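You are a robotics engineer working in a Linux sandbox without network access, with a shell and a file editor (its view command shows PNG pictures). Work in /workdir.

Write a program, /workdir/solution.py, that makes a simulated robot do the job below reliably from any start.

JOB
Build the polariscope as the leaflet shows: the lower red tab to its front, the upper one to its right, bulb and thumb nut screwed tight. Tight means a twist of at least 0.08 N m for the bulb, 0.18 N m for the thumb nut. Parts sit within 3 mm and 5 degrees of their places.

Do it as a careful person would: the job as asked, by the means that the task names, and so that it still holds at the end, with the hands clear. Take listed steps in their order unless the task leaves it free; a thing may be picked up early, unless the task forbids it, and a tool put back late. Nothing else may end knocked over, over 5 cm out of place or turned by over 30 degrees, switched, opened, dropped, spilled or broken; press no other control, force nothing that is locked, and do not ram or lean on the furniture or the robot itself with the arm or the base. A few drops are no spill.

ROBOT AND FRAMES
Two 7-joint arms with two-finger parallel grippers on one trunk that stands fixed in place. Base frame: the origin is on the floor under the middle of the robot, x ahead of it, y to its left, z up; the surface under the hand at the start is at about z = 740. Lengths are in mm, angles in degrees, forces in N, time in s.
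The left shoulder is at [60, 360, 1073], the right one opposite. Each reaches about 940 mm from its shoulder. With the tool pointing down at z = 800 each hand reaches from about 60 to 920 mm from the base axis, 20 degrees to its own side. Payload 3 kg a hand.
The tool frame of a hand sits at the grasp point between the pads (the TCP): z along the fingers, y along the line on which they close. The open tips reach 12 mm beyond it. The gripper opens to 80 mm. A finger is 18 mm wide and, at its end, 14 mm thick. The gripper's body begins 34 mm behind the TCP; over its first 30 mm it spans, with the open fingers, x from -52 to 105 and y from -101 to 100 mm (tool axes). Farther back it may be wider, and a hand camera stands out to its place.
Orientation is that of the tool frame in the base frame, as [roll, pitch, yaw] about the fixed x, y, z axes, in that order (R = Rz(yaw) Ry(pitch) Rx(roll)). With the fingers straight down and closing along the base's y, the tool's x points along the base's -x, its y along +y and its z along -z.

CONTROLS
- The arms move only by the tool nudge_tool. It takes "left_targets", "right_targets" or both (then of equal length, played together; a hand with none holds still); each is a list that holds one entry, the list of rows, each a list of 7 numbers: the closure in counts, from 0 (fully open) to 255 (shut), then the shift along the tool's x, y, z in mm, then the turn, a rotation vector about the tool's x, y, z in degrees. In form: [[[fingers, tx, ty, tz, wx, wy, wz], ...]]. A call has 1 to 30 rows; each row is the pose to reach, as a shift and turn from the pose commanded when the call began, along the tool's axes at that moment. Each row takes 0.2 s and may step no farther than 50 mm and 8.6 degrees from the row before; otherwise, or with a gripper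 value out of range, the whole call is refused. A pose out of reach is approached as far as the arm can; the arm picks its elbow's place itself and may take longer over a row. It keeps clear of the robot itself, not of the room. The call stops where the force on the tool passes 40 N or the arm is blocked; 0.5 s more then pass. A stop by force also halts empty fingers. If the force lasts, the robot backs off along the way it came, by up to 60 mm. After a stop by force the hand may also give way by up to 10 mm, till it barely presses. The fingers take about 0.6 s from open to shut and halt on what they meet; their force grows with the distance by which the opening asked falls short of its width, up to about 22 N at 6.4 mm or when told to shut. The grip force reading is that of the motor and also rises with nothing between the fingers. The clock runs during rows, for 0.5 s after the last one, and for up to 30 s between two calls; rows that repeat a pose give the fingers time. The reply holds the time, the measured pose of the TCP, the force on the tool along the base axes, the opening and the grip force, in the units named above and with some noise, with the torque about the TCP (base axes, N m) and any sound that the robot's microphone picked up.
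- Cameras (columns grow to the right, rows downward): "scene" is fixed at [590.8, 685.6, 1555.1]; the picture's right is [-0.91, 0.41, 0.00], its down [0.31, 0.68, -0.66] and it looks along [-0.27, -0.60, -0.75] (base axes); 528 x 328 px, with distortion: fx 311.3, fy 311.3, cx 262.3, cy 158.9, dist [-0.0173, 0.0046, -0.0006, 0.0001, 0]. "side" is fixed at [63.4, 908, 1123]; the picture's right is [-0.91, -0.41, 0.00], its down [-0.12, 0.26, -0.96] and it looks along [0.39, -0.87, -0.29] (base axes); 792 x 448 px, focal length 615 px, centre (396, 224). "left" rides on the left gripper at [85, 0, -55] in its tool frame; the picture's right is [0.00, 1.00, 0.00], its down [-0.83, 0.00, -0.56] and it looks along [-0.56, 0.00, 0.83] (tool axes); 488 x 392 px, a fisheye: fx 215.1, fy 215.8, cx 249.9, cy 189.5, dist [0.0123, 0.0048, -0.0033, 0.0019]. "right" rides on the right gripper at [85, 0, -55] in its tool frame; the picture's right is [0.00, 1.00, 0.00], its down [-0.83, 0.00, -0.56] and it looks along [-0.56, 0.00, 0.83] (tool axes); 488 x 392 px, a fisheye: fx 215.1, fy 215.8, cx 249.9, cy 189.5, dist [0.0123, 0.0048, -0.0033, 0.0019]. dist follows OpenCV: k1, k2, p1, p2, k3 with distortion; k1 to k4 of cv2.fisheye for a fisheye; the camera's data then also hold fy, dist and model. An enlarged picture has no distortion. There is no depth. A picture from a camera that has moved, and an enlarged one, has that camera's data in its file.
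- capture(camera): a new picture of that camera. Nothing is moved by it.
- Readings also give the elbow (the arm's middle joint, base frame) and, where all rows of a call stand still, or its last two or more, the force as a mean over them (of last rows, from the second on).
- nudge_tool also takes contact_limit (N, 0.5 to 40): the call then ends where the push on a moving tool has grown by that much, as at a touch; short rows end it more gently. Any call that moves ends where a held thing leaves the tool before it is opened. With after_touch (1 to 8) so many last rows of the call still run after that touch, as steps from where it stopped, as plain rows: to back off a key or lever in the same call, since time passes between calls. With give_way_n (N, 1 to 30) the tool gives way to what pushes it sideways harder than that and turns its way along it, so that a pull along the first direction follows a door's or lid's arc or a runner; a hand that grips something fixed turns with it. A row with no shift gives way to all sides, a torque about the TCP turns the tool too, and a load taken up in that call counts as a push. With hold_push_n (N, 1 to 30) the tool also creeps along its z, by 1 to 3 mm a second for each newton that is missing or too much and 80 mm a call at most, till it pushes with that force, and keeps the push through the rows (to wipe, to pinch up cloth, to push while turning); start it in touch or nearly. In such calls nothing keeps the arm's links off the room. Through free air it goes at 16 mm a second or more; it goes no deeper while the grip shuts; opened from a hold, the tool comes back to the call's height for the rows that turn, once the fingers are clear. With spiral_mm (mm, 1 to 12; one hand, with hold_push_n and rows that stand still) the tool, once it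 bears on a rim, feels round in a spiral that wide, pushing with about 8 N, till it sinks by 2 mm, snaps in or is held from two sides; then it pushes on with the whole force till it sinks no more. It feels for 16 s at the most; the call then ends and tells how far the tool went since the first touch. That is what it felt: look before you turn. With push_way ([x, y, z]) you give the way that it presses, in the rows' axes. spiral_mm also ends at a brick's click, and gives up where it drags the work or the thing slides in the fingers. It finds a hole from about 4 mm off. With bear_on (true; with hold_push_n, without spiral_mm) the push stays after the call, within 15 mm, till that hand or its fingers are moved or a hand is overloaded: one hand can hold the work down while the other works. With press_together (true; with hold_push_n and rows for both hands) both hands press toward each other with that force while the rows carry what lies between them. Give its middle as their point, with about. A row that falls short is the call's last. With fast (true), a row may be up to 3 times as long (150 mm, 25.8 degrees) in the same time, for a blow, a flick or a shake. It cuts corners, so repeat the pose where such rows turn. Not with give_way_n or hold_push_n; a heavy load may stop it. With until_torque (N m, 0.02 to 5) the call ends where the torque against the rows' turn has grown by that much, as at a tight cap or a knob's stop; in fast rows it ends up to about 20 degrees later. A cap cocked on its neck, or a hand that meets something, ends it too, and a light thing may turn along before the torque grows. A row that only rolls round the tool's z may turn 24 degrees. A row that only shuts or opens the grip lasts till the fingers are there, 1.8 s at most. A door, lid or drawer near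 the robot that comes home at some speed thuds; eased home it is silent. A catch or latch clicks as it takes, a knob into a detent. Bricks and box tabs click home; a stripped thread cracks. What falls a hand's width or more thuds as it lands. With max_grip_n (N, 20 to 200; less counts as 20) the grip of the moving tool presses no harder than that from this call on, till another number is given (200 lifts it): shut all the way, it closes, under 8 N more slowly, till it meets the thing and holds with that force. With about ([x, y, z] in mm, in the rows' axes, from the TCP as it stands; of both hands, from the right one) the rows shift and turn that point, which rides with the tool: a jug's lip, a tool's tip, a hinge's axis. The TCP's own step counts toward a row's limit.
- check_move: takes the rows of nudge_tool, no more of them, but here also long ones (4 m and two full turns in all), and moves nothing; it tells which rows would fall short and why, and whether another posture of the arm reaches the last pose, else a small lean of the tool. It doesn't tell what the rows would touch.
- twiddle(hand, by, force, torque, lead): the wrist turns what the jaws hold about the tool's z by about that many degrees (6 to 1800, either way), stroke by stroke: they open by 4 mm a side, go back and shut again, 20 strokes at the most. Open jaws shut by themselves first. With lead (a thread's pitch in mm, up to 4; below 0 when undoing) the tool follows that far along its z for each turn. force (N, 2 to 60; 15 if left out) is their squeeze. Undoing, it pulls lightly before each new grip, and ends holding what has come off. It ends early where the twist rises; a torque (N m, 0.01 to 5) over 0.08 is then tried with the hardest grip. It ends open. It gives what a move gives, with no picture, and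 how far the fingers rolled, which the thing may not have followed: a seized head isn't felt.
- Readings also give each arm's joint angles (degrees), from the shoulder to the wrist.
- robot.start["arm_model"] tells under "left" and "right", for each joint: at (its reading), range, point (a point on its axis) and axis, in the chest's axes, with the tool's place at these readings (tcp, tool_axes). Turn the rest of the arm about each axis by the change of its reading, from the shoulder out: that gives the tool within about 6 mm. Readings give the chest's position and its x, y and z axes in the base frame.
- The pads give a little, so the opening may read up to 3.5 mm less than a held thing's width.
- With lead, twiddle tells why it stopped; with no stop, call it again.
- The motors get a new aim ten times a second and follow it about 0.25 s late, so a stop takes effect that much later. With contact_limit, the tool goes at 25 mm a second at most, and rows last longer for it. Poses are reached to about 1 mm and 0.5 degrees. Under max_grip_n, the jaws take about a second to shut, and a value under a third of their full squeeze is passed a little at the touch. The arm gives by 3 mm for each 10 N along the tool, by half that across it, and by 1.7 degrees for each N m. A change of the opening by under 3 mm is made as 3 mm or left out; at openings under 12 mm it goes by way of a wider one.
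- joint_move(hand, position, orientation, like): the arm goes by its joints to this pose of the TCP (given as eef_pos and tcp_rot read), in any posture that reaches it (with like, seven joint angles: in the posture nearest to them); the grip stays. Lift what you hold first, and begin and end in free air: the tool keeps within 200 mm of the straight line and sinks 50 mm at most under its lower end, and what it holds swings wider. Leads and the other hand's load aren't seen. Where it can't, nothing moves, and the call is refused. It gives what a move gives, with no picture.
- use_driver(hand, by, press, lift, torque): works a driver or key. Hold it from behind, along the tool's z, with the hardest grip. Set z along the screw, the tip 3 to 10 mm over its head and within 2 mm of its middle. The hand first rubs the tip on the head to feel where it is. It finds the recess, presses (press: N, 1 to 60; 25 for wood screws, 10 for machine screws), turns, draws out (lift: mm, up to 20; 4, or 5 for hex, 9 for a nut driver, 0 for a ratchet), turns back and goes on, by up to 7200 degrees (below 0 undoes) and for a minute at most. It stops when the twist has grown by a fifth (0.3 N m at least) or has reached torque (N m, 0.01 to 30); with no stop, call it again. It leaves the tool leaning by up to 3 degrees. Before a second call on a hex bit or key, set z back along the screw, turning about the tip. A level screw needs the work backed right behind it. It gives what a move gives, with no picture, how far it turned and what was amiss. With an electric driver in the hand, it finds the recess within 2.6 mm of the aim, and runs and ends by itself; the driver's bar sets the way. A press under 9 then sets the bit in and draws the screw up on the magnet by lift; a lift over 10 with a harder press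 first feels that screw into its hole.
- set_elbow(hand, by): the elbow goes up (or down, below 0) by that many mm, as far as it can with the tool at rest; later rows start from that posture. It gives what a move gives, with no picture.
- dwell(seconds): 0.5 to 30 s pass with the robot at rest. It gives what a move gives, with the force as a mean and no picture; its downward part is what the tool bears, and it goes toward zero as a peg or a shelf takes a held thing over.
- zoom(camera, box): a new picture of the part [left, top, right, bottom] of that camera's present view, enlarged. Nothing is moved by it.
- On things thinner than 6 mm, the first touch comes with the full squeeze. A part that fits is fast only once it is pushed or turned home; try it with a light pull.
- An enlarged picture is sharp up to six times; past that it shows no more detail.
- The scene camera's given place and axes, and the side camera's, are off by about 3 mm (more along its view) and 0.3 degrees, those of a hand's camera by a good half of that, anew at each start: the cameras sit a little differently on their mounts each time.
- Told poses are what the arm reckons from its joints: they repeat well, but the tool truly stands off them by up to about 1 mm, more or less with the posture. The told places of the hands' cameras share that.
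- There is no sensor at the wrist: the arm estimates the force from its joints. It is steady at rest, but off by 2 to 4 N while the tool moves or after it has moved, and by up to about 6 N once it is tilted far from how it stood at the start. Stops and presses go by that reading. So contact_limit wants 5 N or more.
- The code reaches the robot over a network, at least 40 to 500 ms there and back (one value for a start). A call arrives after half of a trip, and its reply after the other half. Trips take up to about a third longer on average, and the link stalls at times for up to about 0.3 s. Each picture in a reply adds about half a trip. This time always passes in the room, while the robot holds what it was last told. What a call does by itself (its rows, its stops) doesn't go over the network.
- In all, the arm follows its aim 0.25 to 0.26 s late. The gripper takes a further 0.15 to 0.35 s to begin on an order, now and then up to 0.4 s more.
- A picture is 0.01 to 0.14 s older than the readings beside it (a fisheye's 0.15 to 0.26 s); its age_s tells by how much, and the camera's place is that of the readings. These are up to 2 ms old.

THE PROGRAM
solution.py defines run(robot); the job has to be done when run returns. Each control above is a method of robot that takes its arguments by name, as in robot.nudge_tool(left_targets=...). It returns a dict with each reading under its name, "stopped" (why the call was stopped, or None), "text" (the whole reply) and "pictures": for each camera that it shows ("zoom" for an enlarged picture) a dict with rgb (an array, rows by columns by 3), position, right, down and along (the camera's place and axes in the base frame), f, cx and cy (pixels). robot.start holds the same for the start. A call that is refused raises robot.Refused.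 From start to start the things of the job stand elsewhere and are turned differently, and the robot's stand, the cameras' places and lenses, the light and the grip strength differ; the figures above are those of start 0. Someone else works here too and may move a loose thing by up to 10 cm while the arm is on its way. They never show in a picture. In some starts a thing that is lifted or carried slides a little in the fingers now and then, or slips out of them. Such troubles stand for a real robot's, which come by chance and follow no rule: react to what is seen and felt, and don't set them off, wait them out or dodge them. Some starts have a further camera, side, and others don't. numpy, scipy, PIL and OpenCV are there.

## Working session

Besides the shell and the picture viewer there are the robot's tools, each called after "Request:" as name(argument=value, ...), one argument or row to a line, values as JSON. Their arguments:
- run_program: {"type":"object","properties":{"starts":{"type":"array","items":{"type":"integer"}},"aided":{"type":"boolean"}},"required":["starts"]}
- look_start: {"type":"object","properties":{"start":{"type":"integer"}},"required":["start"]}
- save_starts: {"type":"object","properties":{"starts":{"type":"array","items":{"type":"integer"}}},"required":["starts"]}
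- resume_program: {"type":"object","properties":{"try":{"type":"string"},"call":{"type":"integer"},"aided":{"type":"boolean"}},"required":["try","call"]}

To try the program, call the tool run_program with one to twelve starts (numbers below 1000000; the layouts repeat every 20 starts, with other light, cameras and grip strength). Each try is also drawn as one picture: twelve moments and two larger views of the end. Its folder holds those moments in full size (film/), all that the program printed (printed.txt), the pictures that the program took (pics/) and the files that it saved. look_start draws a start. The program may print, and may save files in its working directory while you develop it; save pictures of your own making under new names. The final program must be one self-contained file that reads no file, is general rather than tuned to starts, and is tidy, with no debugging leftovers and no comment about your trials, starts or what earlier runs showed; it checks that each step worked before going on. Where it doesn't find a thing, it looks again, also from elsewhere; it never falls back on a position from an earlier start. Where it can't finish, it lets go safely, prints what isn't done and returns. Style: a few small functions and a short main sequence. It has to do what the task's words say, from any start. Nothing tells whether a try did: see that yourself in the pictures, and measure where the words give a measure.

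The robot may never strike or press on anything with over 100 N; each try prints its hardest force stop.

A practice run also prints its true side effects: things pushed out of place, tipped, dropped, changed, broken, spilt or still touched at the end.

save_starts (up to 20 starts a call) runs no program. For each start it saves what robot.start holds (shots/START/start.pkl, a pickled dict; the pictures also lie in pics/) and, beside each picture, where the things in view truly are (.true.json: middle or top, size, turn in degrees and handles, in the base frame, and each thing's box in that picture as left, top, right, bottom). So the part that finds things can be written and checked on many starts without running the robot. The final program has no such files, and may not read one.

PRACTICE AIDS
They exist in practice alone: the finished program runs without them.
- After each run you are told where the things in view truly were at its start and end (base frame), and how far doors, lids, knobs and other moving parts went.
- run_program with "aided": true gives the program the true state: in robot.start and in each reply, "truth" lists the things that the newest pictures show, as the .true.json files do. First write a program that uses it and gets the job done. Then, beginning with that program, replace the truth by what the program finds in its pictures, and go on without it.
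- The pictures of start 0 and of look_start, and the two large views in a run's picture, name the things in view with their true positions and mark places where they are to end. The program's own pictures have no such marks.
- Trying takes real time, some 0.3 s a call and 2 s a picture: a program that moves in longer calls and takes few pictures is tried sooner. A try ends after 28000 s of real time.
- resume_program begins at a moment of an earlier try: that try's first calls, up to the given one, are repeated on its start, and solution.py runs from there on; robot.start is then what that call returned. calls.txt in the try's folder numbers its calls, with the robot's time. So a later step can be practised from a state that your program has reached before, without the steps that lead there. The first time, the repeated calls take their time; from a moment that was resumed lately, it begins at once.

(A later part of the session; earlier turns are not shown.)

Request:
run_program(
  starts=[240,241,242,243,244,245,246,247,248,249],
)

```text
start 240: the program ran to its end; ended at 822 s after 353 calls; force stops 0; side effects: none; picture: runs/078_start240/film.png
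truly, at the start (base frame, mm): lamp housing middle [310.0, 74.0, 771.0], turned 14.0 degrees; diffuser ring middle [471.0, 254.0, 749.0], turned 77.0 degrees; polarising filter middle [549.0, 109.0, 749.0], turned 47.0 degrees; stage ring middle [358.0, 214.0, 746.0], turned -137.0 degrees; conoscope rod middle [516.0, -331.0, 779.0], turned -80.0 degrees; square column middle [495.0, -208.0, 833.0], turned -80.0 degrees; filter arm middle [459.0, 405.0, 753.0], turned -2.0 degrees; polarising filter middle [283.0, -36.0, 749.0], turned -179.0 degrees; magnifier ring middle [328.0, -325.0, 746.0], turned 165.0 degrees; bulb middle [399.0, -134.0, 753.0], turned 98.0 degrees; thumb nut middle [272.0, -220.0, 748.0], turned 24.0 degrees; parts rack middle [506.0, -272.0, 750.0], turned -80.0 degrees; polariscope base middle [470.0, -30.0, 775.0], turned -90.0 degrees; leaflet middle [735.0, 9.0, 873.0], turned -89.0 degrees
truly, at the end (base frame, mm): lamp housing middle [445.0, -30.0, 805.0], turned -1.0 degrees; diffuser ring middle [445.0, -29.0, 839.0], turned 47.0 degrees; polarising filter middle [443.0, -36.0, 936.0], turned -1.0 degrees; stage ring middle [445.0, -30.0, 860.0], turned -152.0 degrees; conoscope rod middle [407.0, -74.0, 807.0], turned 15.0 degrees; square column middle [514.0, -30.0, 861.0], turned -90.0 degrees; filter arm middle [471.0, -31.0, 928.0], turned -90.0 degrees; polarising filter middle [438.0, -30.0, 851.0], turned -92.0 degrees; magnifier ring middle [443.0, -30.0, 945.0], turned -161.0 degrees; bulb middle [445.0, -31.0, 801.0], turned 4.0 degrees; thumb nut middle [513.0, -30.0, 950.0], turned -133.0 degrees; parts rack middle [506.0, -272.0, 750.0], turned -80.0 degrees
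lower filter: it slipped out of the fingers
magnifier: it slipped out of the fingers

start 241: the program ran to its end; ended at 720 s after 313 calls; force stops 0; side effects: none; picture: runs/078_start241/film.png
truly, at the start (base frame, mm): lamp housing middle [507.0, 83.0, 771.0], turned -178.0 degrees; diffuser ring middle [633.0, 203.0, 749.0], turned 134.0 degrees; polarising filter middle [391.0, 125.0, 749.0], turned -14.0 degrees; stage ring middle [288.0, 95.0, 746.0], turned -125.0 degrees; conoscope rod middle [524.0, -345.0, 779.0], turned -98.0 degrees; square column middle [541.0, -221.0, 833.0], turned -98.0 degrees; filter arm middle [408.0, 295.0, 753.0], turned -109.0 degrees; polarising filter middle [326.0, -212.0, 749.0], turned -4.0 degrees; magnifier ring middle [293.0, -23.0, 746.0], turned -103.0 degrees; bulb middle [440.0, -168.0, 753.0], turned 116.0 degrees; thumb nut middle [414.0, -250.0, 748.0], turned -125.0 degrees; parts rack middle [532.0, -285.0, 750.0], turned -98.0 degrees; leaflet middle [710.0, -149.0, 873.0], turned -94.0 degrees; sample bag middle [792.0, 365.0, 750.0], turned -96.0 degrees; polariscope base middle [470.0, -30.0, 775.0], turned -90.0 degrees; wipe box middle [810.0, -550.0, 770.0], turned -94.0 degrees
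truly, at the end (base frame, mm): lamp housing middle [444.0, -31.0, 805.0], turned -147.0 degrees; diffuser ring middle [444.0, -31.0, 839.0], turned 105.0 degrees; polarising filter middle [438.0, -31.0, 851.0], turned -91.0 degrees; stage ring middle [445.0, -32.0, 860.0], turned -141.0 degrees; conoscope rod middle [408.0, -74.0, 807.0], turned -75.0 degrees; square column middle [514.0, -30.0, 861.0], turned -90.0 degrees; filter arm middle [471.0, -30.0, 928.0], turned -90.0 degrees; polarising filter middle [444.0, -36.0, 936.0], turned -1.0 degrees; magnifier ring middle [443.0, -30.0, 945.0], turned -102.0 degrees; bulb middle [445.0, -30.0, 801.0], turned -30.0 degrees; thumb nut middle [513.0, -30.0, 950.0], turned 59.0 degrees; parts rack middle [532.0, -285.0, 750.0], turned -98.0 degrees

start 242: the program ran to its end; ended at 837 s after 353 calls; force stops 0; side effects: none; picture: runs/078_start242/film.png
truly, at the start (base frame, mm): lamp housing middle [653.0, 8.0, 771.0], turned -174.0 degrees; diffuser ring middle [435.0, 276.0, 749.0], turned 65.0 degrees; polarising filter middle [594.0, 299.0, 749.0], turned 65.0 degrees; stage ring middle [613.0, 126.0, 746.0], turned 96.0 degrees; conoscope rod middle [624.0, -289.0, 779.0], turned -87.0 degrees; square column middle [617.0, -164.0, 833.0], turned -87.0 degrees; filter arm middle [620.0, 403.0, 753.0], turned -78.0 degrees; polarising filter middle [363.0, 109.0, 749.0], turned -82.0 degrees; magnifier ring middle [352.0, -27.0, 746.0], turned 84.0 degrees; bulb middle [452.0, -143.0, 753.0], turned -101.0 degrees; thumb nut middle [549.0, -268.0, 748.0], turned -155.0 degrees; parts rack middle [620.0, -229.0, 750.0], turned -87.0 degrees; leaflet middle [811.0, -63.0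, 873.0], turned -93.0 degrees; polariscope base middle [520.0, -30.0, 775.0], turned -90.0 degrees; sample bag middle [842.0, 365.0, 750.0], turned -96.0 degrees
truly, at the end (base frame, mm): lamp housing middle [494.0, -31.0, 805.0], turned 156.0 degrees; diffuser ring middle [494.0, -31.0, 839.0], turned 36.0 degrees; polarising filter middle [493.0, -37.0, 936.0], turned -1.0 degrees; stage ring middle [494.0, -31.0, 861.0], turned 66.0 degrees; conoscope rod middle [457.0, -73.0, 807.0], turned -75.0 degrees; square column middle [563.0, -30.0, 861.0], turned -90.0 degrees; filter arm middle [520.0, -31.0, 928.0], turned -90.0 degrees; polarising filter middle [488.0, -31.0, 851.0], turned -91.0 degrees; magnifier ring middle [494.0, -31.0, 945.0], turned 84.0 degrees; bulb middle [494.0, -30.0, 801.0], turned -51.0 degrees; thumb nut middle [562.0, -31.0, 950.0], turned 28.0 degrees; parts rack middle [620.0, -229.0, 750.0], turned -87.0 degrees
filter arm: it slipped out of the fingers
magnifier: it slipped out of the fingers

start 243: the program ran to its end; ended at 652 s after 286 calls; force stops 0; side effects: none; picture: runs/078_start243/film.png
truly, at the start (base frame, mm): lamp housing middle [712.0, 78.0, 771.0], turned -90.0 degrees; diffuser ring middle [686.0, 216.0, 749.0], turned -24.0 degrees; polarising filter middle [644.0, -10.0, 749.0], turned 173.0 degrees; stage ring middle [443.0, 200.0, 746.0], turned 118.0 degrees; conoscope rod middle [596.0, -425.0, 779.0], turned -74.0 degrees; square column middle [560.0, -305.0, 833.0], turned -74.0 degrees; filter arm middle [342.0, 196.0, 753.0], turned -160.0 degrees; polarising filter middle [539.0, 30.0, 749.0], turned -58.0 degrees; magnifier ring middle [397.0, -419.0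, 746.0], turned 168.0 degrees; bulb middle [579.0, -368.0, 772.0], turned -74.0 degrees; thumb nut middle [458.0, -492.0, 748.0], turned -70.0 degrees; parts rack middle [579.0, -368.0, 750.0], turned -74.0 degrees; polariscope base middle [520.0, -130.0, 775.0], turned -90.0 degrees
truly, at the end (base frame, mm): lamp housing middle [494.0, -131.0, 805.0], turned -120.0 degrees; diffuser ring middle [494.0, -131.0, 839.0], turned -53.0 degrees; polarising filter middle [494.0, -137.0, 936.0], turned 0.0 degrees; stage ring middle [495.0, -130.0, 860.0], turned 87.0 degrees; conoscope rod middle [457.0, -173.0, 807.0], turned 16.0 degrees; square column middle [564.0, -130.0, 861.0], turned -90.0 degrees; filter arm middle [521.0, -130.0, 928.0], turned -90.0 degrees; polarising filter middle [488.0, -130.0, 851.0], turned -90.0 degrees; magnifier ring middle [494.0, -130.0, 945.0], turned -147.0 degrees; bulb middle [495.0, -130.0, 801.0], turned -13.0 degrees; thumb nut middle [563.0, -130.0, 950.0], turned 155.0 degrees; parts rack middle [579.0, -368.0, 750.0], turned -74.0 degrees; polariscope base middle [520.0, -130.0, 775.0], turned -90.0 degrees

start 244: the program ran to its end; ended at 681 s after 286 calls; force stops 0; side effects: none; picture: runs/078_start244/film.png
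truly, at the start (base frame, mm): lamp housing middle [476.0, -46.0, 771.0], turned 176.0 degrees; diffuser ring middle [418.0, 226.0, 749.0], turned -155.0 degrees; polarising filter middle [508.0, 70.0, 749.0], turned 87.0 degrees; stage ring middle [610.0, 89.0, 746.0], turned -4.0 degrees; conoscope rod middle [646.0, -332.0, 779.0], turned -73.0 degrees; square column middle [609.0, -212.0, 833.0], turned -73.0 degrees; filter arm middle [629.0, 235.0, 753.0], turned -47.0 degrees; polarising filter middle [479.0, -134.0, 749.0], turned -86.0 degrees; magnifier ring middle [678.0, -474.0, 746.0], turned -129.0 degrees; bulb middle [628.0, -274.0, 772.0], turned -73.0 degrees; thumb nut middle [573.0, -500.0, 748.0], turned -2.0 degrees; polariscope base middle [620.0, -80.0, 775.0], turned -90.0 degrees; parts rack middle [628.0, -274.0, 750.0], turned -73.0 degrees; leaflet middle [857.0, -99.0, 873.0], turned -81.0 degrees
truly, at the end (base frame, mm): lamp housing middle [595.0, -80.0, 805.0], turned 176.0 degrees; diffuser ring middle [595.0, -80.0, 839.0], turned 175.0 degrees; polarising filter middle [589.0, -80.0, 851.0], turned -91.0 degrees; stage ring middle [594.0, -80.0, 860.0], turned -19.0 degrees; conoscope rod middle [558.0, -123.0, 807.0], turned 14.0 degrees; square column middle [664.0, -80.0, 861.0], turned -90.0 degrees; filter arm middle [621.0, -80.0, 928.0], turned -90.0 degrees; polarising filter middle [594.0, -87.0, 936.0], turned 0.0 degrees; magnifier ring middle [594.0, -80.0, 945.0], turned -84.0 degrees; bulb middle [595.0, -80.0, 801.0], turned -10.0 degrees; thumb nut middle [663.0, -81.0, 950.0], turned -142.0 degrees; parts rack middle [629.0, -274.0, 750.0], turned -72.0 degrees

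start 245: the program ran to its end; ended at 795 s after 339 calls; force stops 0; side effects: none; picture: runs/078_start245/film.png
truly, at the start (base frame, mm): lamp housing middle [713.0, 253.0, 771.0], turned 137.0 degrees; diffuser ring middle [485.0, 263.0, 749.0], turned 115.0 degrees; polarising filter middle [540.0, 146.0, 749.0], turned 166.0 degrees; stage ring middle [405.0, 46.0, 746.0], turned -72.0 degrees; conoscope rod middle [615.0, -324.0, 779.0], turned -82.0 degrees; square column middle [597.0, -201.0, 833.0], turned -82.0 degrees; filter arm middle [625.0, 428.0, 753.0], turned 119.0 degrees; polarising filter middle [367.0, -137.0, 749.0], turned -114.0 degrees; magnifier ring middle [425.0, -389.0, 746.0], turned -61.0 degrees; bulb middle [637.0, -126.0, 753.0], turned 25.0 degrees; thumb nut middle [422.0, -294.0, 748.0], turned 14.0 degrees; parts rack middle [606.0, -265.0, 750.0], turned -82.0 degrees; polariscope base middle [570.0, -30.0, 775.0], turned -90.0 degrees; leaflet middle [844.0, -113.0, 873.0], turned -91.0 degrees; sample bag middle [892.0, 365.0, 750.0], turned -96.0 degrees
truly, at the end (base frame, mm): lamp housing middle [545.0, -29.0, 805.0], turned 106.0 degrees; diffuser ring middle [544.0, -29.0, 839.0], turned 84.0 degrees; polarising filter middle [544.0, -36.0, 936.0], turned 0.0 degrees; stage ring middle [545.0, -28.0, 860.0], turned -73.0 degrees; conoscope rod middle [507.0, -72.0, 807.0], turned 15.0 degrees; square column middle [614.0, -30.0, 861.0], turned -90.0 degrees; filter arm middle [571.0, -29.0, 928.0], turned -91.0 degrees; polarising filter middle [538.0, -28.0, 851.0], turned -90.0 degrees; magnifier ring middle [543.0, -29.0, 945.0], turned -31.0 degrees; bulb middle [545.0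, -30.0, 801.0], turned -47.0 degrees; thumb nut middle [613.0, -30.0, 950.0], turned -162.0 degrees; parts rack middle [607.0, -265.0, 750.0], turned -82.0 degrees

start 246: the program ran to its end; ended at 766 s after 307 calls; force stops 0; side effects: none; picture: runs/078_start246/film.png
truly, at the start (base frame, mm): lamp housing middle [660.0, 167.0, 771.0], turned -17.0 degrees; diffuser ring middle [669.0, 258.0, 749.0], turned -161.0 degrees; polarising filter middle [508.0, 163.0, 749.0], turned -108.0 degrees; stage ring middle [550.0, 306.0, 746.0], turned -87.0 degrees; conoscope rod middle [601.0, -224.0, 779.0], turned -103.0 degrees; square column middle [629.0, -102.0, 833.0], turned -103.0 degrees; filter arm middle [702.0, 360.0, 753.0], turned 74.0 degrees; polarising filter middle [417.0, -39.0, 749.0], turned -141.0 degrees; magnifier ring middle [734.0, -253.0, 746.0], turned -28.0 degrees; bulb middle [614.0, -166.0, 772.0], turned -103.0 degrees; thumb nut middle [483.0, -360.0, 748.0], turned 137.0 degrees; parts rack middle [614.0, -166.0, 750.0], turned -103.0 degrees; polariscope base middle [620.0, 20.0, 775.0], turned -90.0 degrees; leaflet middle [856.0, 67.0, 873.0], turned -90.0 degrees
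truly, at the end (base frame, mm): lamp housing middle [595.0, 20.0, 805.0], turned -32.0 degrees; diffuser ring middle [595.0, 20.0, 839.0], turned -176.0 degrees; polarising filter middle [594.0, 11.0, 936.0], turned 3.0 degrees; stage ring middle [595.0, 19.0, 860.0], turned -117.0 degrees; conoscope rod middle [558.0, -23.0, 807.0], turned -60.0 degrees; square column middle [664.0, 19.0, 861.0], turned -90.0 degrees; filter arm middle [621.0, 19.0, 929.0], turned -90.0 degrees; polarising filter middle [589.0, 19.0, 851.0], turned -90.0 degrees; magnifier ring middle [593.0, 18.0, 945.0], turned -9.0 degrees; bulb middle [595.0, 20.0, 801.0], turned 6.0 degrees; thumb nut middle [663.0, 19.0, 950.0], turned -24.0 degrees

start 247: the program ran to its end; ended at 656 s after 281 calls; force stops 0; side effects: none; picture: runs/078_start247/film.png
truly, at the start (base frame, mm): lamp housing middle [439.0, -50.0, 771.0], turned -48.0 degrees; diffuser ring middle [679.0, 177.0, 749.0], turned 159.0 degrees; polarising filter middle [447.0, 181.0, 749.0], turned -164.0 degrees; stage ring middle [438.0, 356.0, 746.0], turned -101.0 degrees; conoscope rod middle [698.0, -267.0, 779.0], turned -79.0 degrees; square column middle [675.0, -144.0, 833.0], turned -79.0 degrees; filter arm middle [659.0, 454.0, 753.0], turned 58.0 degrees; polarising filter middle [516.0, -191.0, 749.0], turned 142.0 degrees; magnifier ring middle [675.0, -401.0, 746.0], turned 43.0 degrees; bulb middle [687.0, -208.0, 772.0], turned -79.0 degrees; thumb nut middle [512.0, -354.0, 748.0], turned 1.0 degrees; polariscope base middle [620.0, 20.0, 775.0], turned -90.0 degrees; parts rack middle [687.0, -208.0, 750.0], turned -79.0 degrees; leaflet middle [879.0, 6.0, 873.0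], turned -84.0 degrees
truly, at the end (base frame, mm): lamp housing middle [594.0, 20.0, 805.0], turned -47.0 degrees; diffuser ring middle [593.0, 20.0, 839.0], turned 143.0 degrees; polarising filter middle [587.0, 20.0, 851.0], turned -89.0 degrees; stage ring middle [593.0, 20.0, 861.0], turned -131.0 degrees; conoscope rod middle [558.0, -23.0, 807.0], turned 15.0 degrees; square column middle [664.0, 20.0, 861.0], turned -90.0 degrees; filter arm middle [621.0, 20.0, 928.0], turned -90.0 degrees; polarising filter middle [594.0, 13.0, 936.0], turned 0.0 degrees; magnifier ring middle [594.0, 20.0, 945.0], turned 70.0 degrees; bulb middle [595.0, 20.0, 801.0], turned -146.0 degrees; thumb nut middle [663.0, 20.0, 950.0], turned -159.0 degrees

start 248: the program ran to its end; ended at 766 s after 315 calls; force stops 0; side effects: none; picture: runs/078_start248/film.png
truly, at the start (base frame, mm): lamp housing middle [614.0, 248.0, 771.0], turned -109.0 degrees; diffuser ring middle [371.0, 107.0, 749.0], turned 4.0 degrees; polarising filter middle [518.0, 202.0, 749.0], turned 9.0 degrees; stage ring middle [641.0, 139.0, 746.0], turned 91.0 degrees; conoscope rod middle [600.0, -275.0, 779.0], turned -90.0 degrees; square column middle [600.0, -150.0, 833.0], turned -90.0 degrees; filter arm middle [404.0, 313.0, 753.0], turned -104.0 degrees; polarising filter middle [607.0, -392.0, 749.0], turned 162.0 degrees; magnifier ring middle [406.0, -360.0, 746.0], turned 151.0 degrees; bulb middle [519.0, -123.0, 753.0], turned -137.0 degrees; thumb nut middle [485.0, -240.0, 748.0], turned 78.0 degrees; parts rack middle [600.0, -215.0, 750.0], turned -90.0 degrees; polariscope base middle [570.0, 20.0, 775.0], turned -90.0 degrees; leaflet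 middle [817.0, 9.0, 873.0], turned -83.0 degrees
truly, at the end (base frame, mm): lamp housing middle [545.0, 19.0, 805.0], turned -124.0 degrees; diffuser ring middle [545.0, 19.0, 839.0], turned 19.0 degrees; polarising filter middle [544.0, 14.0, 936.0], turned -1.0 degrees; stage ring middle [545.0, 19.0, 861.0], turned 31.0 degrees; conoscope rod middle [507.0, -23.0, 807.0], turned -75.0 degrees; square column middle [614.0, 20.0, 861.0], turned -90.0 degrees; filter arm middle [570.0, 20.0, 928.0], turned -90.0 degrees; polarising filter middle [538.0, 19.0, 851.0], turned -90.0 degrees; magnifier ring middle [544.0, 21.0, 945.0], turned -164.0 degrees; bulb middle [545.0, 20.0, 801.0], turned -53.0 degrees; thumb nut middle [613.0, 20.0, 950.0], turned -95.0 degrees; parts rack middle [600.0, -215.0, 750.0], turned -90.0 degrees

start 249: the program ran to its end; ended at 732 s after 308 calls; force stops 0; side effects: none; picture: runs/078_start249/film.png
truly, at the start (base frame, mm): lamp housing middle [648.0, 297.0, 771.0], turned 130.0 degrees; diffuser ring middle [385.0, 283.0, 749.0], turned 68.0 degrees; polarising filter middle [379.0, 42.0, 749.0], turned -59.0 degrees; stage ring middle [506.0, 100.0, 746.0], turned 32.0 degrees; conoscope rod middle [530.0, -271.0, 779.0], turned -66.0 degrees; square column middle [479.0, -157.0, 833.0], turned -66.0 degrees; filter arm middle [527.0, 308.0, 753.0], turned 164.0 degrees; polarising filter middle [346.0, -59.0, 749.0], turned 175.0 degrees; magnifier ring middle [630.0, -318.0, 746.0], turned -39.0 degrees; bulb middle [505.0, -216.0, 772.0], turned -66.0 degrees; thumb nut middle [434.0, -440.0, 748.0], turned 176.0 degrees; parts rack middle [505.0, -216.0, 750.0], turned -66.0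 degrees; leaflet middle [748.0, -28.0, 873.0], turned -88.0 degrees; polariscope base middle [520.0, -30.0, 775.0], turned -90.0 degrees; sample bag middle [842.0, 365.0, 750.0], turned -96.0 degrees
truly, at the end (base frame, mm): lamp housing middle [495.0, -31.0, 805.0], turned 101.0 degrees; diffuser ring middle [496.0, -31.0, 839.0], turned 38.0 degrees; polarising filter middle [489.0, -31.0, 851.0], turned -91.0 degrees; stage ring middle [495.0, -31.0, 860.0], turned 47.0 degrees; conoscope rod middle [458.0, -74.0, 807.0], turned 15.0 degrees; square column middle [564.0, -30.0, 861.0], turned -90.0 degrees; filter arm middle [521.0, -30.0, 928.0], turned -90.0 degrees; polarising filter middle [494.0, -37.0, 936.0], turned -2.0 degrees; magnifier ring middle [494.0, -30.0, 945.0], turned -9.0 degrees; bulb middle [495.0, -30.0, 801.0], turned -8.0 degrees; thumb nut middle [563.0, -30.0, 950.0], turned 44.0 degrees; parts rack middle [505.0, -216.0, 750.0], turned -66.0 degrees
thumb nut: the thumb nut is not where it was
```

Request:
run_program(
  starts=[250,251,252,253,254,255,256,257,258,259],
)

```text
start 250: the program ran to its end; ended at 849 s after 366 calls; force stops 0; side effects: none; picture: runs/079_start250/film.png
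truly, at the start (base frame, mm): lamp housing middle [549.0, 50.0, 771.0], turned 33.0 degrees; diffuser ring middle [477.0, 195.0, 749.0], turned -11.0 degrees; polarising filter middle [350.0, -26.0, 749.0], turned 43.0 degrees; stage ring middle [313.0, 197.0, 746.0], turned 91.0 degrees; conoscope rod middle [549.0, -372.0, 779.0], turned -91.0 degrees; square column middle [552.0, -247.0, 833.0], turned -91.0 degrees; filter arm middle [539.0, 309.0, 753.0], turned 83.0 degrees; polarising filter middle [416.0, -201.0, 749.0], turned 161.0 degrees; magnifier ring middle [353.0, -383.0, 746.0], turned 12.0 degrees; bulb middle [543.0, -191.0, 753.0], turned -94.0 degrees; thumb nut middle [439.0, -398.0, 748.0], turned -34.0 degrees; parts rack middle [550.0, -312.0, 750.0], turned -91.0 degrees; leaflet middle [798.0, -103.0, 873.0], turned -86.0 degrees; polariscope base middle [520.0, -80.0, 775.0], turned -90.0 degrees; sample bag middle [842.0, 315.0, 750.0], turned -96.0 degrees
truly, at the end (base frame, mm): lamp housing middle [495.0, -80.0, 805.0], turned 18.0 degrees; diffuser ring middle [495.0, -81.0, 839.0], turned -57.0 degrees; polarising filter middle [494.0, -86.0, 936.0], turned 0.0 degrees; stage ring middle [495.0, -80.0, 860.0], turned 61.0 degrees; conoscope rod middle [457.0, -123.0, 807.0], turned 15.0 degrees; square column middle [564.0, -80.0, 861.0], turned -90.0 degrees; filter arm middle [521.0, -80.0, 928.0], turned -90.0 degrees; polarising filter middle [489.0, -80.0, 851.0], turned -89.0 degrees; magnifier ring middle [494.0, -80.0, 945.0], turned 42.0 degrees; bulb middle [495.0, -80.0, 801.0], turned 80.0 degrees; thumb nut middle [563.0, -80.0, 950.0], turned 165.0 degrees; parts rack middle [551.0, -311.0, 750.0], turned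 -91.0 degrees
diffuser: the diffuser is not where it was

start 251: the program ran to its end; ended at 743 s after 312 calls; force stops 0; side effects: none; picture: runs/079_start251/film.png
truly, at the start (base frame, mm): lamp housing middle [507.0, 212.0, 771.0], turned -117.0 degrees; diffuser ring middle [592.0, 95.0, 749.0], turned 68.0 degrees; polarising filter middle [340.0, 94.0, 749.0], turned 8.0 degrees; stage ring middle [398.0, 225.0, 746.0], turned 48.0 degrees; conoscope rod middle [613.0, -346.0, 779.0], turned -84.0 degrees; square column middle [600.0, -222.0, 833.0], turned -84.0 degrees; filter arm middle [646.0, 216.0, 753.0], turned 94.0 degrees; polarising filter middle [503.0, -366.0, 749.0], turned 81.0 degrees; magnifier ring middle [321.0, -206.0, 746.0], turned 135.0 degrees; bulb middle [537.0, -150.0, 753.0], turned -93.0 degrees; thumb nut middle [438.0, -217.0, 748.0], turned 109.0 degrees; polariscope base middle [520.0, -30.0, 775.0], turned -90.0 degrees; parts rack middle [607.0, -286.0, 750.0], turned -84.0 degrees; leaflet middle [788.0, -148.0, 873.0], turned -83.0 degrees
truly, at the end (base frame, mm): lamp housing middle [494.0, -31.0, 805.0], turned -101.0 degrees; diffuser ring middle [494.0, -30.0, 839.0], turned 83.0 degrees; polarising filter middle [488.0, -30.0, 851.0], turned -90.0 degrees; stage ring middle [495.0, -30.0, 861.0], turned 18.0 degrees; conoscope rod middle [457.0, -74.0, 807.0], turned 15.0 degrees; square column middle [564.0, -30.0, 861.0], turned -90.0 degrees; filter arm middle [520.0, -30.0, 928.0], turned -90.0 degrees; polarising filter middle [494.0, -37.0, 936.0], turned -1.0 degrees; magnifier ring middle [494.0, -30.0, 946.0], turned 134.0 degrees; bulb middle [494.0, -30.0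, 801.0], turned -49.0 degrees; thumb nut middle [563.0, -30.0, 950.0], turned -68.0 degrees; parts rack middle [607.0, -287.0, 750.0], turned -84.0 degrees

start 252: the program ran to its end; ended at 876 s after 340 calls; force stops 0; side effects: none; picture: runs/079_start252/film.png
truly, at the start (base frame, mm): lamp housing middle [639.0, 162.0, 771.0], turned -110.0 degrees; diffuser ring middle [665.0, 273.0, 749.0], turned -95.0 degrees; polarising filter middle [530.0, 158.0, 749.0], turned -133.0 degrees; stage ring middle [390.0, 215.0, 746.0], turned 171.0 degrees; conoscope rod middle [579.0, -214.0, 779.0], turned -94.0 degrees; square column middle [588.0, -90.0, 833.0], turned -94.0 degrees; filter arm middle [536.0, 322.0, 753.0], turned 135.0 degrees; polarising filter middle [757.0, -196.0, 749.0], turned 169.0 degrees; magnifier ring middle [489.0, -387.0, 746.0], turned -180.0 degrees; bulb middle [583.0, -154.0, 772.0], turned -94.0 degrees; thumb nut middle [520.0, -291.0, 748.0], turned 112.0 degrees; parts rack middle [583.0, -154.0, 750.0], turned -94.0 degrees; polariscope base middle [570.0, 20.0, 775.0], turned -90.0 degrees
truly, at the end (base frame, mm): lamp housing middle [545.0, 21.0, 805.0], turned -127.0 degrees; diffuser ring middle [545.0, 21.0, 839.0], turned -110.0 degrees; polarising filter middle [539.0, 21.0, 851.0], turned -90.0 degrees; stage ring middle [545.0, 21.0, 860.0], turned 170.0 degrees; conoscope rod middle [507.0, -23.0, 807.0], turned -60.0 degrees; square column middle [614.0, 20.0, 861.0], turned -90.0 degrees; filter arm middle [571.0, 20.0, 928.0], turned -90.0 degrees; polarising filter middle [544.0, 14.0, 936.0], turned 0.0 degrees; magnifier ring middle [544.0, 20.0, 946.0], turned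 -130.0 degrees; bulb middle [545.0, 20.0, 801.0], turned 20.0 degrees; thumb nut middle [613.0, 20.0, 950.0], turned -63.0 degrees
lamp housing: the lamp housing is not where it was
upper filter: it slipped out of the fingers

start 253: the program ran to its end; ended at 714 s after 292 calls; force stops 0; side effects: none; picture: runs/079_start253/film.png
truly, at the start (base frame, mm): lamp housing middle [466.0, 97.0, 771.0], turned -32.0 degrees; diffuser ring middle [375.0, 206.0, 749.0], turned -10.0 degrees; polarising filter middle [425.0, -59.0, 749.0], turned -88.0 degrees; stage ring middle [590.0, 100.0, 746.0], turned -125.0 degrees; conoscope rod middle [653.0, -295.0, 779.0], turned -80.0 degrees; square column middle [631.0, -172.0, 833.0], turned -80.0 degrees; filter arm middle [628.0, 274.0, 753.0], turned 127.0 degrees; polarising filter middle [381.0, -399.0, 749.0], turned 154.0 degrees; magnifier ring middle [492.0, -256.0, 746.0], turned -128.0 degrees; bulb middle [642.0, -236.0, 772.0], turned -80.0 degrees; thumb nut middle [628.0, -421.0, 748.0], turned -38.0 degrees; polariscope base middle [570.0, -30.0, 775.0], turned -90.0 degrees; parts rack middle [642.0, -236.0, 750.0], turned -80.0 degrees; leaflet middle [843.0, -93.0, 873.0], turned -94.0 degrees; sample bag middle [892.0, 365.0, 750.0], turned -96.0 degrees
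truly, at the end (base frame, mm): lamp housing middle [545.0, -30.0, 805.0], turned -46.0 degrees; diffuser ring middle [545.0, -30.0, 839.0], turned -25.0 degrees; polarising filter middle [539.0, -29.0, 851.0], turned -90.0 degrees; stage ring middle [545.0, -30.0, 860.0], turned -95.0 degrees; conoscope rod middle [508.0, -74.0, 807.0], turned -75.0 degrees; square column middle [614.0, -30.0, 861.0], turned -90.0 degrees; filter arm middle [571.0, -30.0, 928.0], turned -90.0 degrees; polarising filter middle [544.0, -36.0, 936.0], turned 0.0 degrees; magnifier ring middle [544.0, -29.0, 946.0], turned -113.0 degrees; bulb middle [545.0, -30.0, 801.0], turned -11.0 degrees; thumb nut middle [613.0, -30.0, 950.0], turned 162.0 degrees; parts rack middle [642.0, -236.0, 750.0], turned -80.0 degrees

start 254: the program ran to its end; ended at 828 s after 363 calls; force stops 0; side effects: none; picture: runs/079_start254/film.png
truly, at the start (base frame, mm): lamp housing middle [590.0, 262.0, 771.0], turned -131.0 degrees; diffuser ring middle [492.0, 271.0, 749.0], turned 50.0 degrees; polarising filter middle [391.0, -18.0, 749.0], turned 176.0 degrees; stage ring middle [619.0, 162.0, 746.0], turned -160.0 degrees; conoscope rod middle [632.0, -352.0, 779.0], turned -92.0 degrees; square column middle [637.0, -227.0, 833.0], turned -92.0 degrees; filter arm middle [601.0, 45.0, 753.0], turned -95.0 degrees; polarising filter middle [673.0, -462.0, 749.0], turned -13.0 degrees; magnifier ring middle [486.0, -226.0, 746.0], turned -151.0 degrees; bulb middle [648.0, -183.0, 753.0], turned 89.0 degrees; thumb nut middle [557.0, -423.0, 748.0], turned -121.0 degrees; leaflet middle [810.0, -41.0, 873.0], turned -94.0 degrees; parts rack middle [634.0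, -292.0, 750.0], turned -92.0 degrees; polariscope base middle [570.0, -80.0, 775.0], turned -90.0 degrees; sample bag middle [892.0, 315.0, 750.0], turned -96.0 degrees
truly, at the end (base frame, mm): lamp housing middle [544.0, -81.0, 805.0], turned -161.0 degrees; diffuser ring middle [544.0, -81.0, 839.0], turned 20.0 degrees; polarising filter middle [538.0, -81.0, 852.0], turned -90.0 degrees; stage ring middle [544.0, -80.0, 861.0], turned 170.0 degrees; conoscope rod middle [507.0, -123.0, 807.0], turned -74.0 degrees; square column middle [614.0, -80.0, 861.0], turned -90.0 degrees; filter arm middle [571.0, -80.0, 928.0], turned -90.0 degrees; polarising filter middle [544.0, -87.0, 936.0], turned 0.0 degrees; magnifier ring middle [544.0, -80.0, 945.0], turned -151.0 degrees; bulb middle [545.0, -80.0, 801.0], turned -50.0 degrees; thumb nut middle [613.0, -80.0, 950.0], turned 90.0 degrees; parts rack middle [635.0, -292.0, 750.0], turned -92.0 degrees

start 255: the program ran to its end; ended at 871 s after 375 calls; force stops 0; side effects: none; picture: runs/079_start255/film.png
truly, at the start (base frame, mm): lamp housing middle [516.0, 166.0, 771.0], turned -20.0 degrees; diffuser ring middle [525.0, 273.0, 749.0], turned 29.0 degrees; polarising filter middle [322.0, 75.0, 749.0], turned -24.0 degrees; stage ring middle [326.0, 234.0, 746.0], turned 162.0 degrees; conoscope rod middle [514.0, -271.0, 779.0], turned -95.0 degrees; square column middle [525.0, -147.0, 833.0], turned -95.0 degrees; filter arm middle [400.0, 395.0, 753.0], turned -173.0 degrees; polarising filter middle [300.0, -319.0, 749.0], turned 179.0 degrees; magnifier ring middle [546.0, -409.0, 746.0], turned 127.0 degrees; bulb middle [451.0, -88.0, 753.0], turned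 105.0 degrees; thumb nut middle [295.0, -93.0, 748.0], turned -136.0 degrees; leaflet middle [721.0, 68.0, 873.0], turned -86.0 degrees; parts rack middle [520.0, -211.0, 750.0], turned -95.0 degrees; polariscope base middle [470.0, 20.0, 775.0], turned -90.0 degrees; sample bag middle [792.0, 415.0, 750.0], turned -96.0 degrees; wipe box middle [810.0, -500.0, 770.0], turned -94.0 degrees
truly, at the end (base frame, mm): lamp housing middle [444.0, 20.0, 805.0], turned -104.0 degrees; diffuser ring middle [445.0, 20.0, 839.0], turned -1.0 degrees; polarising filter middle [439.0, 20.0, 851.0], turned -90.0 degrees; stage ring middle [445.0, 19.0, 861.0], turned 147.0 degrees; conoscope rod middle [407.0, -23.0, 807.0], turned -75.0 degrees; square column middle [514.0, 20.0, 861.0], turned -90.0 degrees; filter arm middle [470.0, 20.0, 928.0], turned -90.0 degrees; polarising filter middle [444.0, 14.0, 936.0], turned 0.0 degrees; magnifier ring middle [444.0, 20.0, 945.0], turned 172.0 degrees; bulb middle [444.0, 20.0, 801.0], turned -82.0 degrees; thumb nut middle [512.0, 20.0, 950.0], turned 96.0 degrees; parts rack middle [520.0, -211.0, 750.0], turned -95.0 degrees
lamp housing: it slipped out of the fingers
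lamp housing: it lies the other way round

start 256: the program ran to its end; ended at 784 s after 302 calls; force stops 0; side effects: none; picture: runs/079_start256/film.png
truly, at the start (base frame, mm): lamp housing middle [570.0, 350.0, 771.0], turned -32.0 degrees; diffuser ring middle [656.0, 205.0, 749.0], turned -36.0 degrees; polarising filter middle [375.0, 69.0, 749.0], turned -88.0 degrees; stage ring middle [462.0, 143.0, 746.0], turned -84.0 degrees; conoscope rod middle [534.0, -319.0, 779.0], turned -71.0 degrees; square column middle [493.0, -201.0, 833.0], turned -71.0 degrees; filter arm middle [408.0, 328.0, 753.0], turned 70.0 degrees; polarising filter middle [347.0, -177.0, 749.0], turned 23.0 degrees; magnifier ring middle [385.0, -74.0, 746.0], turned 162.0 degrees; bulb middle [553.0, -377.0, 753.0], turned -24.0 degrees; thumb nut middle [405.0, -354.0, 748.0], turned -132.0 degrees; parts rack middle [514.0, -263.0, 750.0], turned -71.0 degrees; leaflet middle [775.0, -136.0, 873.0], turned -79.0 degrees; polariscope base middle [520.0, -30.0, 775.0], turned -90.0 degrees
truly, at the end (base frame, mm): lamp housing middle [495.0, -30.0, 805.0], turned -77.0 degrees; diffuser ring middle [495.0, -29.0, 839.0], turned -66.0 degrees; polarising filter middle [488.0, -30.0, 851.0], turned -91.0 degrees; stage ring middle [494.0, -30.0, 860.0], turned -99.0 degrees; conoscope rod middle [457.0, -73.0, 807.0], turned 15.0 degrees; square column middle [564.0, -30.0, 861.0], turned -90.0 degrees; filter arm middle [520.0, -29.0, 928.0], turned -90.0 degrees; polarising filter middle [494.0, -35.0, 936.0], turned -1.0 degrees; magnifier ring middle [494.0, -29.0, 945.0], turned 158.0 degrees; bulb middle [495.0, -30.0, 801.0], turned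 -31.0 degrees; thumb nut middle [563.0, -30.0, 950.0], turned 77.0 degrees; parts rack middle [514.0, -263.0, 750.0], turned -71.0 degrees

start 257: the program ran to its end; ended at 655 s after 291 calls; force stops 0; side effects: none; picture: runs/079_start257/film.png
truly, at the start (base frame, mm): lamp housing middle [601.0, 116.0, 771.0], turned -150.0 degrees; diffuser ring middle [471.0, 131.0, 749.0], turned 154.0 degrees; polarising filter middle [365.0, 186.0, 749.0], turned -174.0 degrees; stage ring middle [630.0, 237.0, 746.0], turned -88.0 degrees; conoscope rod middle [559.0, -300.0, 779.0], turned -82.0 degrees; square column middle [541.0, -176.0, 833.0], turned -82.0 degrees; filter arm middle [491.0, 274.0, 753.0], turned 122.0 degrees; polarising filter middle [379.0, -189.0, 749.0], turned 17.0 degrees; magnifier ring middle [374.0, -444.0, 746.0], turned -5.0 degrees; bulb middle [550.0, -240.0, 772.0], turned -82.0 degrees; thumb nut middle [470.0, -412.0, 748.0], turned -37.0 degrees; leaflet middle [812.0, -4.0, 873.0], turned -95.0 degrees; parts rack middle [550.0, -240.0, 750.0], turned -82.0 degrees; polariscope base middle [520.0, -30.0, 775.0], turned -90.0 degrees; sample bag middle [842.0, 365.0, 750.0], turned -96.0 degrees
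truly, at the end (base frame, mm): lamp housing middle [494.0, -30.0, 805.0], turned -165.0 degrees; diffuser ring middle [494.0, -30.0, 839.0], turned 139.0 degrees; polarising filter middle [494.0, -36.0, 936.0], turned -2.0 degrees; stage ring middle [495.0, -30.0, 860.0], turned -119.0 degrees; conoscope rod middle [458.0, -73.0, 807.0], turned 15.0 degrees; square column middle [564.0, -30.0, 861.0], turned -90.0 degrees; filter arm middle [520.0, -30.0, 928.0], turned -90.0 degrees; polarising filter middle [488.0, -30.0, 851.0], turned -89.0 degrees; magnifier ring middle [493.0, -30.0, 946.0], turned 54.0 degrees; bulb middle [495.0, -30.0, 801.0], turned -24.0 degrees; thumb nut middle [563.0, -30.0, 950.0], turned 162.0 degrees; parts rack middle [550.0, -241.0, 750.0], turned -82.0 degrees

start 258: the program ran to its end; ended at 702 s after 314 calls; force stops 0; side effects: none; picture: runs/079_start258/film.png
truly, at the start (base frame, mm): lamp housing middle [558.0, 142.0, 771.0], turned -166.0 degrees; diffuser ring middle [359.0, -52.0, 749.0], turned 68.0 degrees; polarising filter middle [367.0, 103.0, 749.0], turned -92.0 degrees; stage ring middle [458.0, 285.0, 746.0], turned 150.0 degrees; conoscope rod middle [550.0, -260.0, 779.0], turned -90.0 degrees; square column middle [550.0, -135.0, 833.0], turned -90.0 degrees; filter arm middle [435.0, 427.0, 753.0], turned -7.0 degrees; polarising filter middle [673.0, -334.0, 749.0], turned -77.0 degrees; magnifier ring middle [442.0, -135.0, 746.0], turned -89.0 degrees; bulb middle [651.0, 1.0, 753.0], turned -96.0 degrees; thumb nut middle [381.0, -173.0, 748.0], turned -83.0 degrees; parts rack middle [550.0, -200.0, 750.0], turned -90.0 degrees; sample bag middle [842.0,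 415.0, 750.0], turned -96.0 degrees; polariscope base middle [520.0, 20.0, 775.0], turned -90.0 degrees; leaflet middle [804.0, 2.0, 873.0], turned -94.0 degrees
truly, at the end (base frame, mm): lamp housing middle [494.0, 20.0, 805.0], turned -105.0 degrees; diffuser ring middle [494.0, 20.0, 839.0], turned 68.0 degrees; polarising filter middle [488.0, 20.0, 851.0], turned -90.0 degrees; stage ring middle [494.0, 20.0, 861.0], turned 120.0 degrees; conoscope rod middle [457.0, -23.0, 807.0], turned -75.0 degrees; square column middle [564.0, 20.0, 861.0], turned -90.0 degrees; filter arm middle [520.0, 20.0, 928.0], turned -90.0 degrees; polarising filter middle [494.0, 13.0, 936.0], turned -1.0 degrees; magnifier ring middle [494.0, 20.0, 945.0], turned -74.0 degrees; bulb middle [494.0, 20.0, 801.0], turned -31.0 degrees; thumb nut middle [562.0, 20.0, 950.0], turned 83.0 degrees; parts rack middle [550.0, -200.0, 750.0], turned -90.0 degrees

start 259: the program ran to its end; ended at 789 s after 333 calls; force stops 0; side effects: none; picture: runs/079_start259/film.png
truly, at the start (base frame, mm): lamp housing middle [626.0, 204.0, 771.0], turned 173.0 degrees; diffuser ring middle [615.0, 322.0, 749.0], turned 6.0 degrees; polarising filter middle [470.0, -71.0, 749.0], turned 89.0 degrees; stage ring middle [436.0, 206.0, 746.0], turned -69.0 degrees; conoscope rod middle [586.0, -227.0, 779.0], turned -91.0 degrees; square column middle [589.0, -102.0, 833.0], turned -91.0 degrees; filter arm middle [655.0, 470.0, 753.0], turned 11.0 degrees; polarising filter middle [396.0, 82.0, 749.0], turned 179.0 degrees; magnifier ring middle [423.0, -218.0, 746.0], turned -89.0 degrees; bulb middle [661.0, -105.0, 753.0], turned -23.0 degrees; thumb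 nut middle [519.0, -201.0, 748.0], turned -132.0 degrees; parts rack middle [588.0, -167.0, 750.0], turned -91.0 degrees; polariscope base middle [570.0, 70.0, 775.0], turned -90.0 degrees; leaflet middle [811.0, 58.0, 873.0], turned -90.0 degrees
truly, at the end (base frame, mm): lamp housing middle [544.0, 70.0, 805.0], turned 158.0 degrees; diffuser ring middle [545.0, 70.0, 839.0], turned -24.0 degrees; polarising filter middle [539.0, 70.0, 851.0], turned -90.0 degrees; stage ring middle [545.0, 70.0, 861.0], turned -84.0 degrees; conoscope rod middle [507.0, 27.0, 807.0], turned -74.0 degrees; square column middle [614.0, 70.0, 861.0], turned -90.0 degrees; filter arm middle [571.0, 70.0, 928.0], turned -90.0 degrees; polarising filter middle [544.0, 64.0, 936.0], turned 0.0 degrees; magnifier ring middle [544.0, 70.0, 945.0], turned -59.0 degrees; bulb middle [545.0, 70.0, 801.0], turned -35.0 degrees; thumb nut middle [613.0, 69.0, 950.0], turned 83.0 degrees; parts rack middle [589.0, -167.0, 750.0], turned -91.0 degrees
```

```bash
cd /workdir/runs/078_start246; tail -30 calls.txt | tr '\n' ';'; python3 - <<'E'
import glob,cv2,numpy as np
fs=sorted(glob.glob('pics/*_zoom.png'))[-6:]
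ims=[cv2.resize(cv2.imread(f),(420,420)) for f in fs]
cv2.imwrite('/workdir/pics/s246.png',np.vstack([np.hstack(ims[:3]),np.hstack(ims[3:])]));print(fs)
E
```

```text
278 701.5 s zoom;279 704.4 s nudge_tool;280 707.9 s nudge_tool;281 710.1 s nudge_tool;282 711.9 s nudge_tool;283 715.2 s nudge_tool;284 718.0 s nudge_tool;285 718.4 s zoom;286 719.3 s zoom;287 723.1 s nudge_tool;288 724.9 s nudge_tool;289 727.2 s nudge_tool;290 728.4 s nudge_tool;291 729.8 s nudge_tool;292 731.5 s nudge_tool;293 734.2 s nudge_tool;294 734.6 s zoom;295 738.2 s nudge_tool;296 738.6 s zoom;297 742.8 s nudge_tool;298 743.1 s zoom;299 745.9 s nudge_tool;300 749.4 s nudge_tool;301 751.5 s nudge_tool;302 753.0 s nudge_tool;303 754.6 s nudge_tool;304 758.3 s nudge_tool;305 758.6 s zoom;306 762.5 s nudge_tool;307 765.5 s nudge_tool;['pics/331_zoom.png', 'pics/332_zoom.png', 'pics/340_zoom.png', 'pics/343_zoom.png', 'pics/345_zoom.png', 'pics/352_zoom.png']
```

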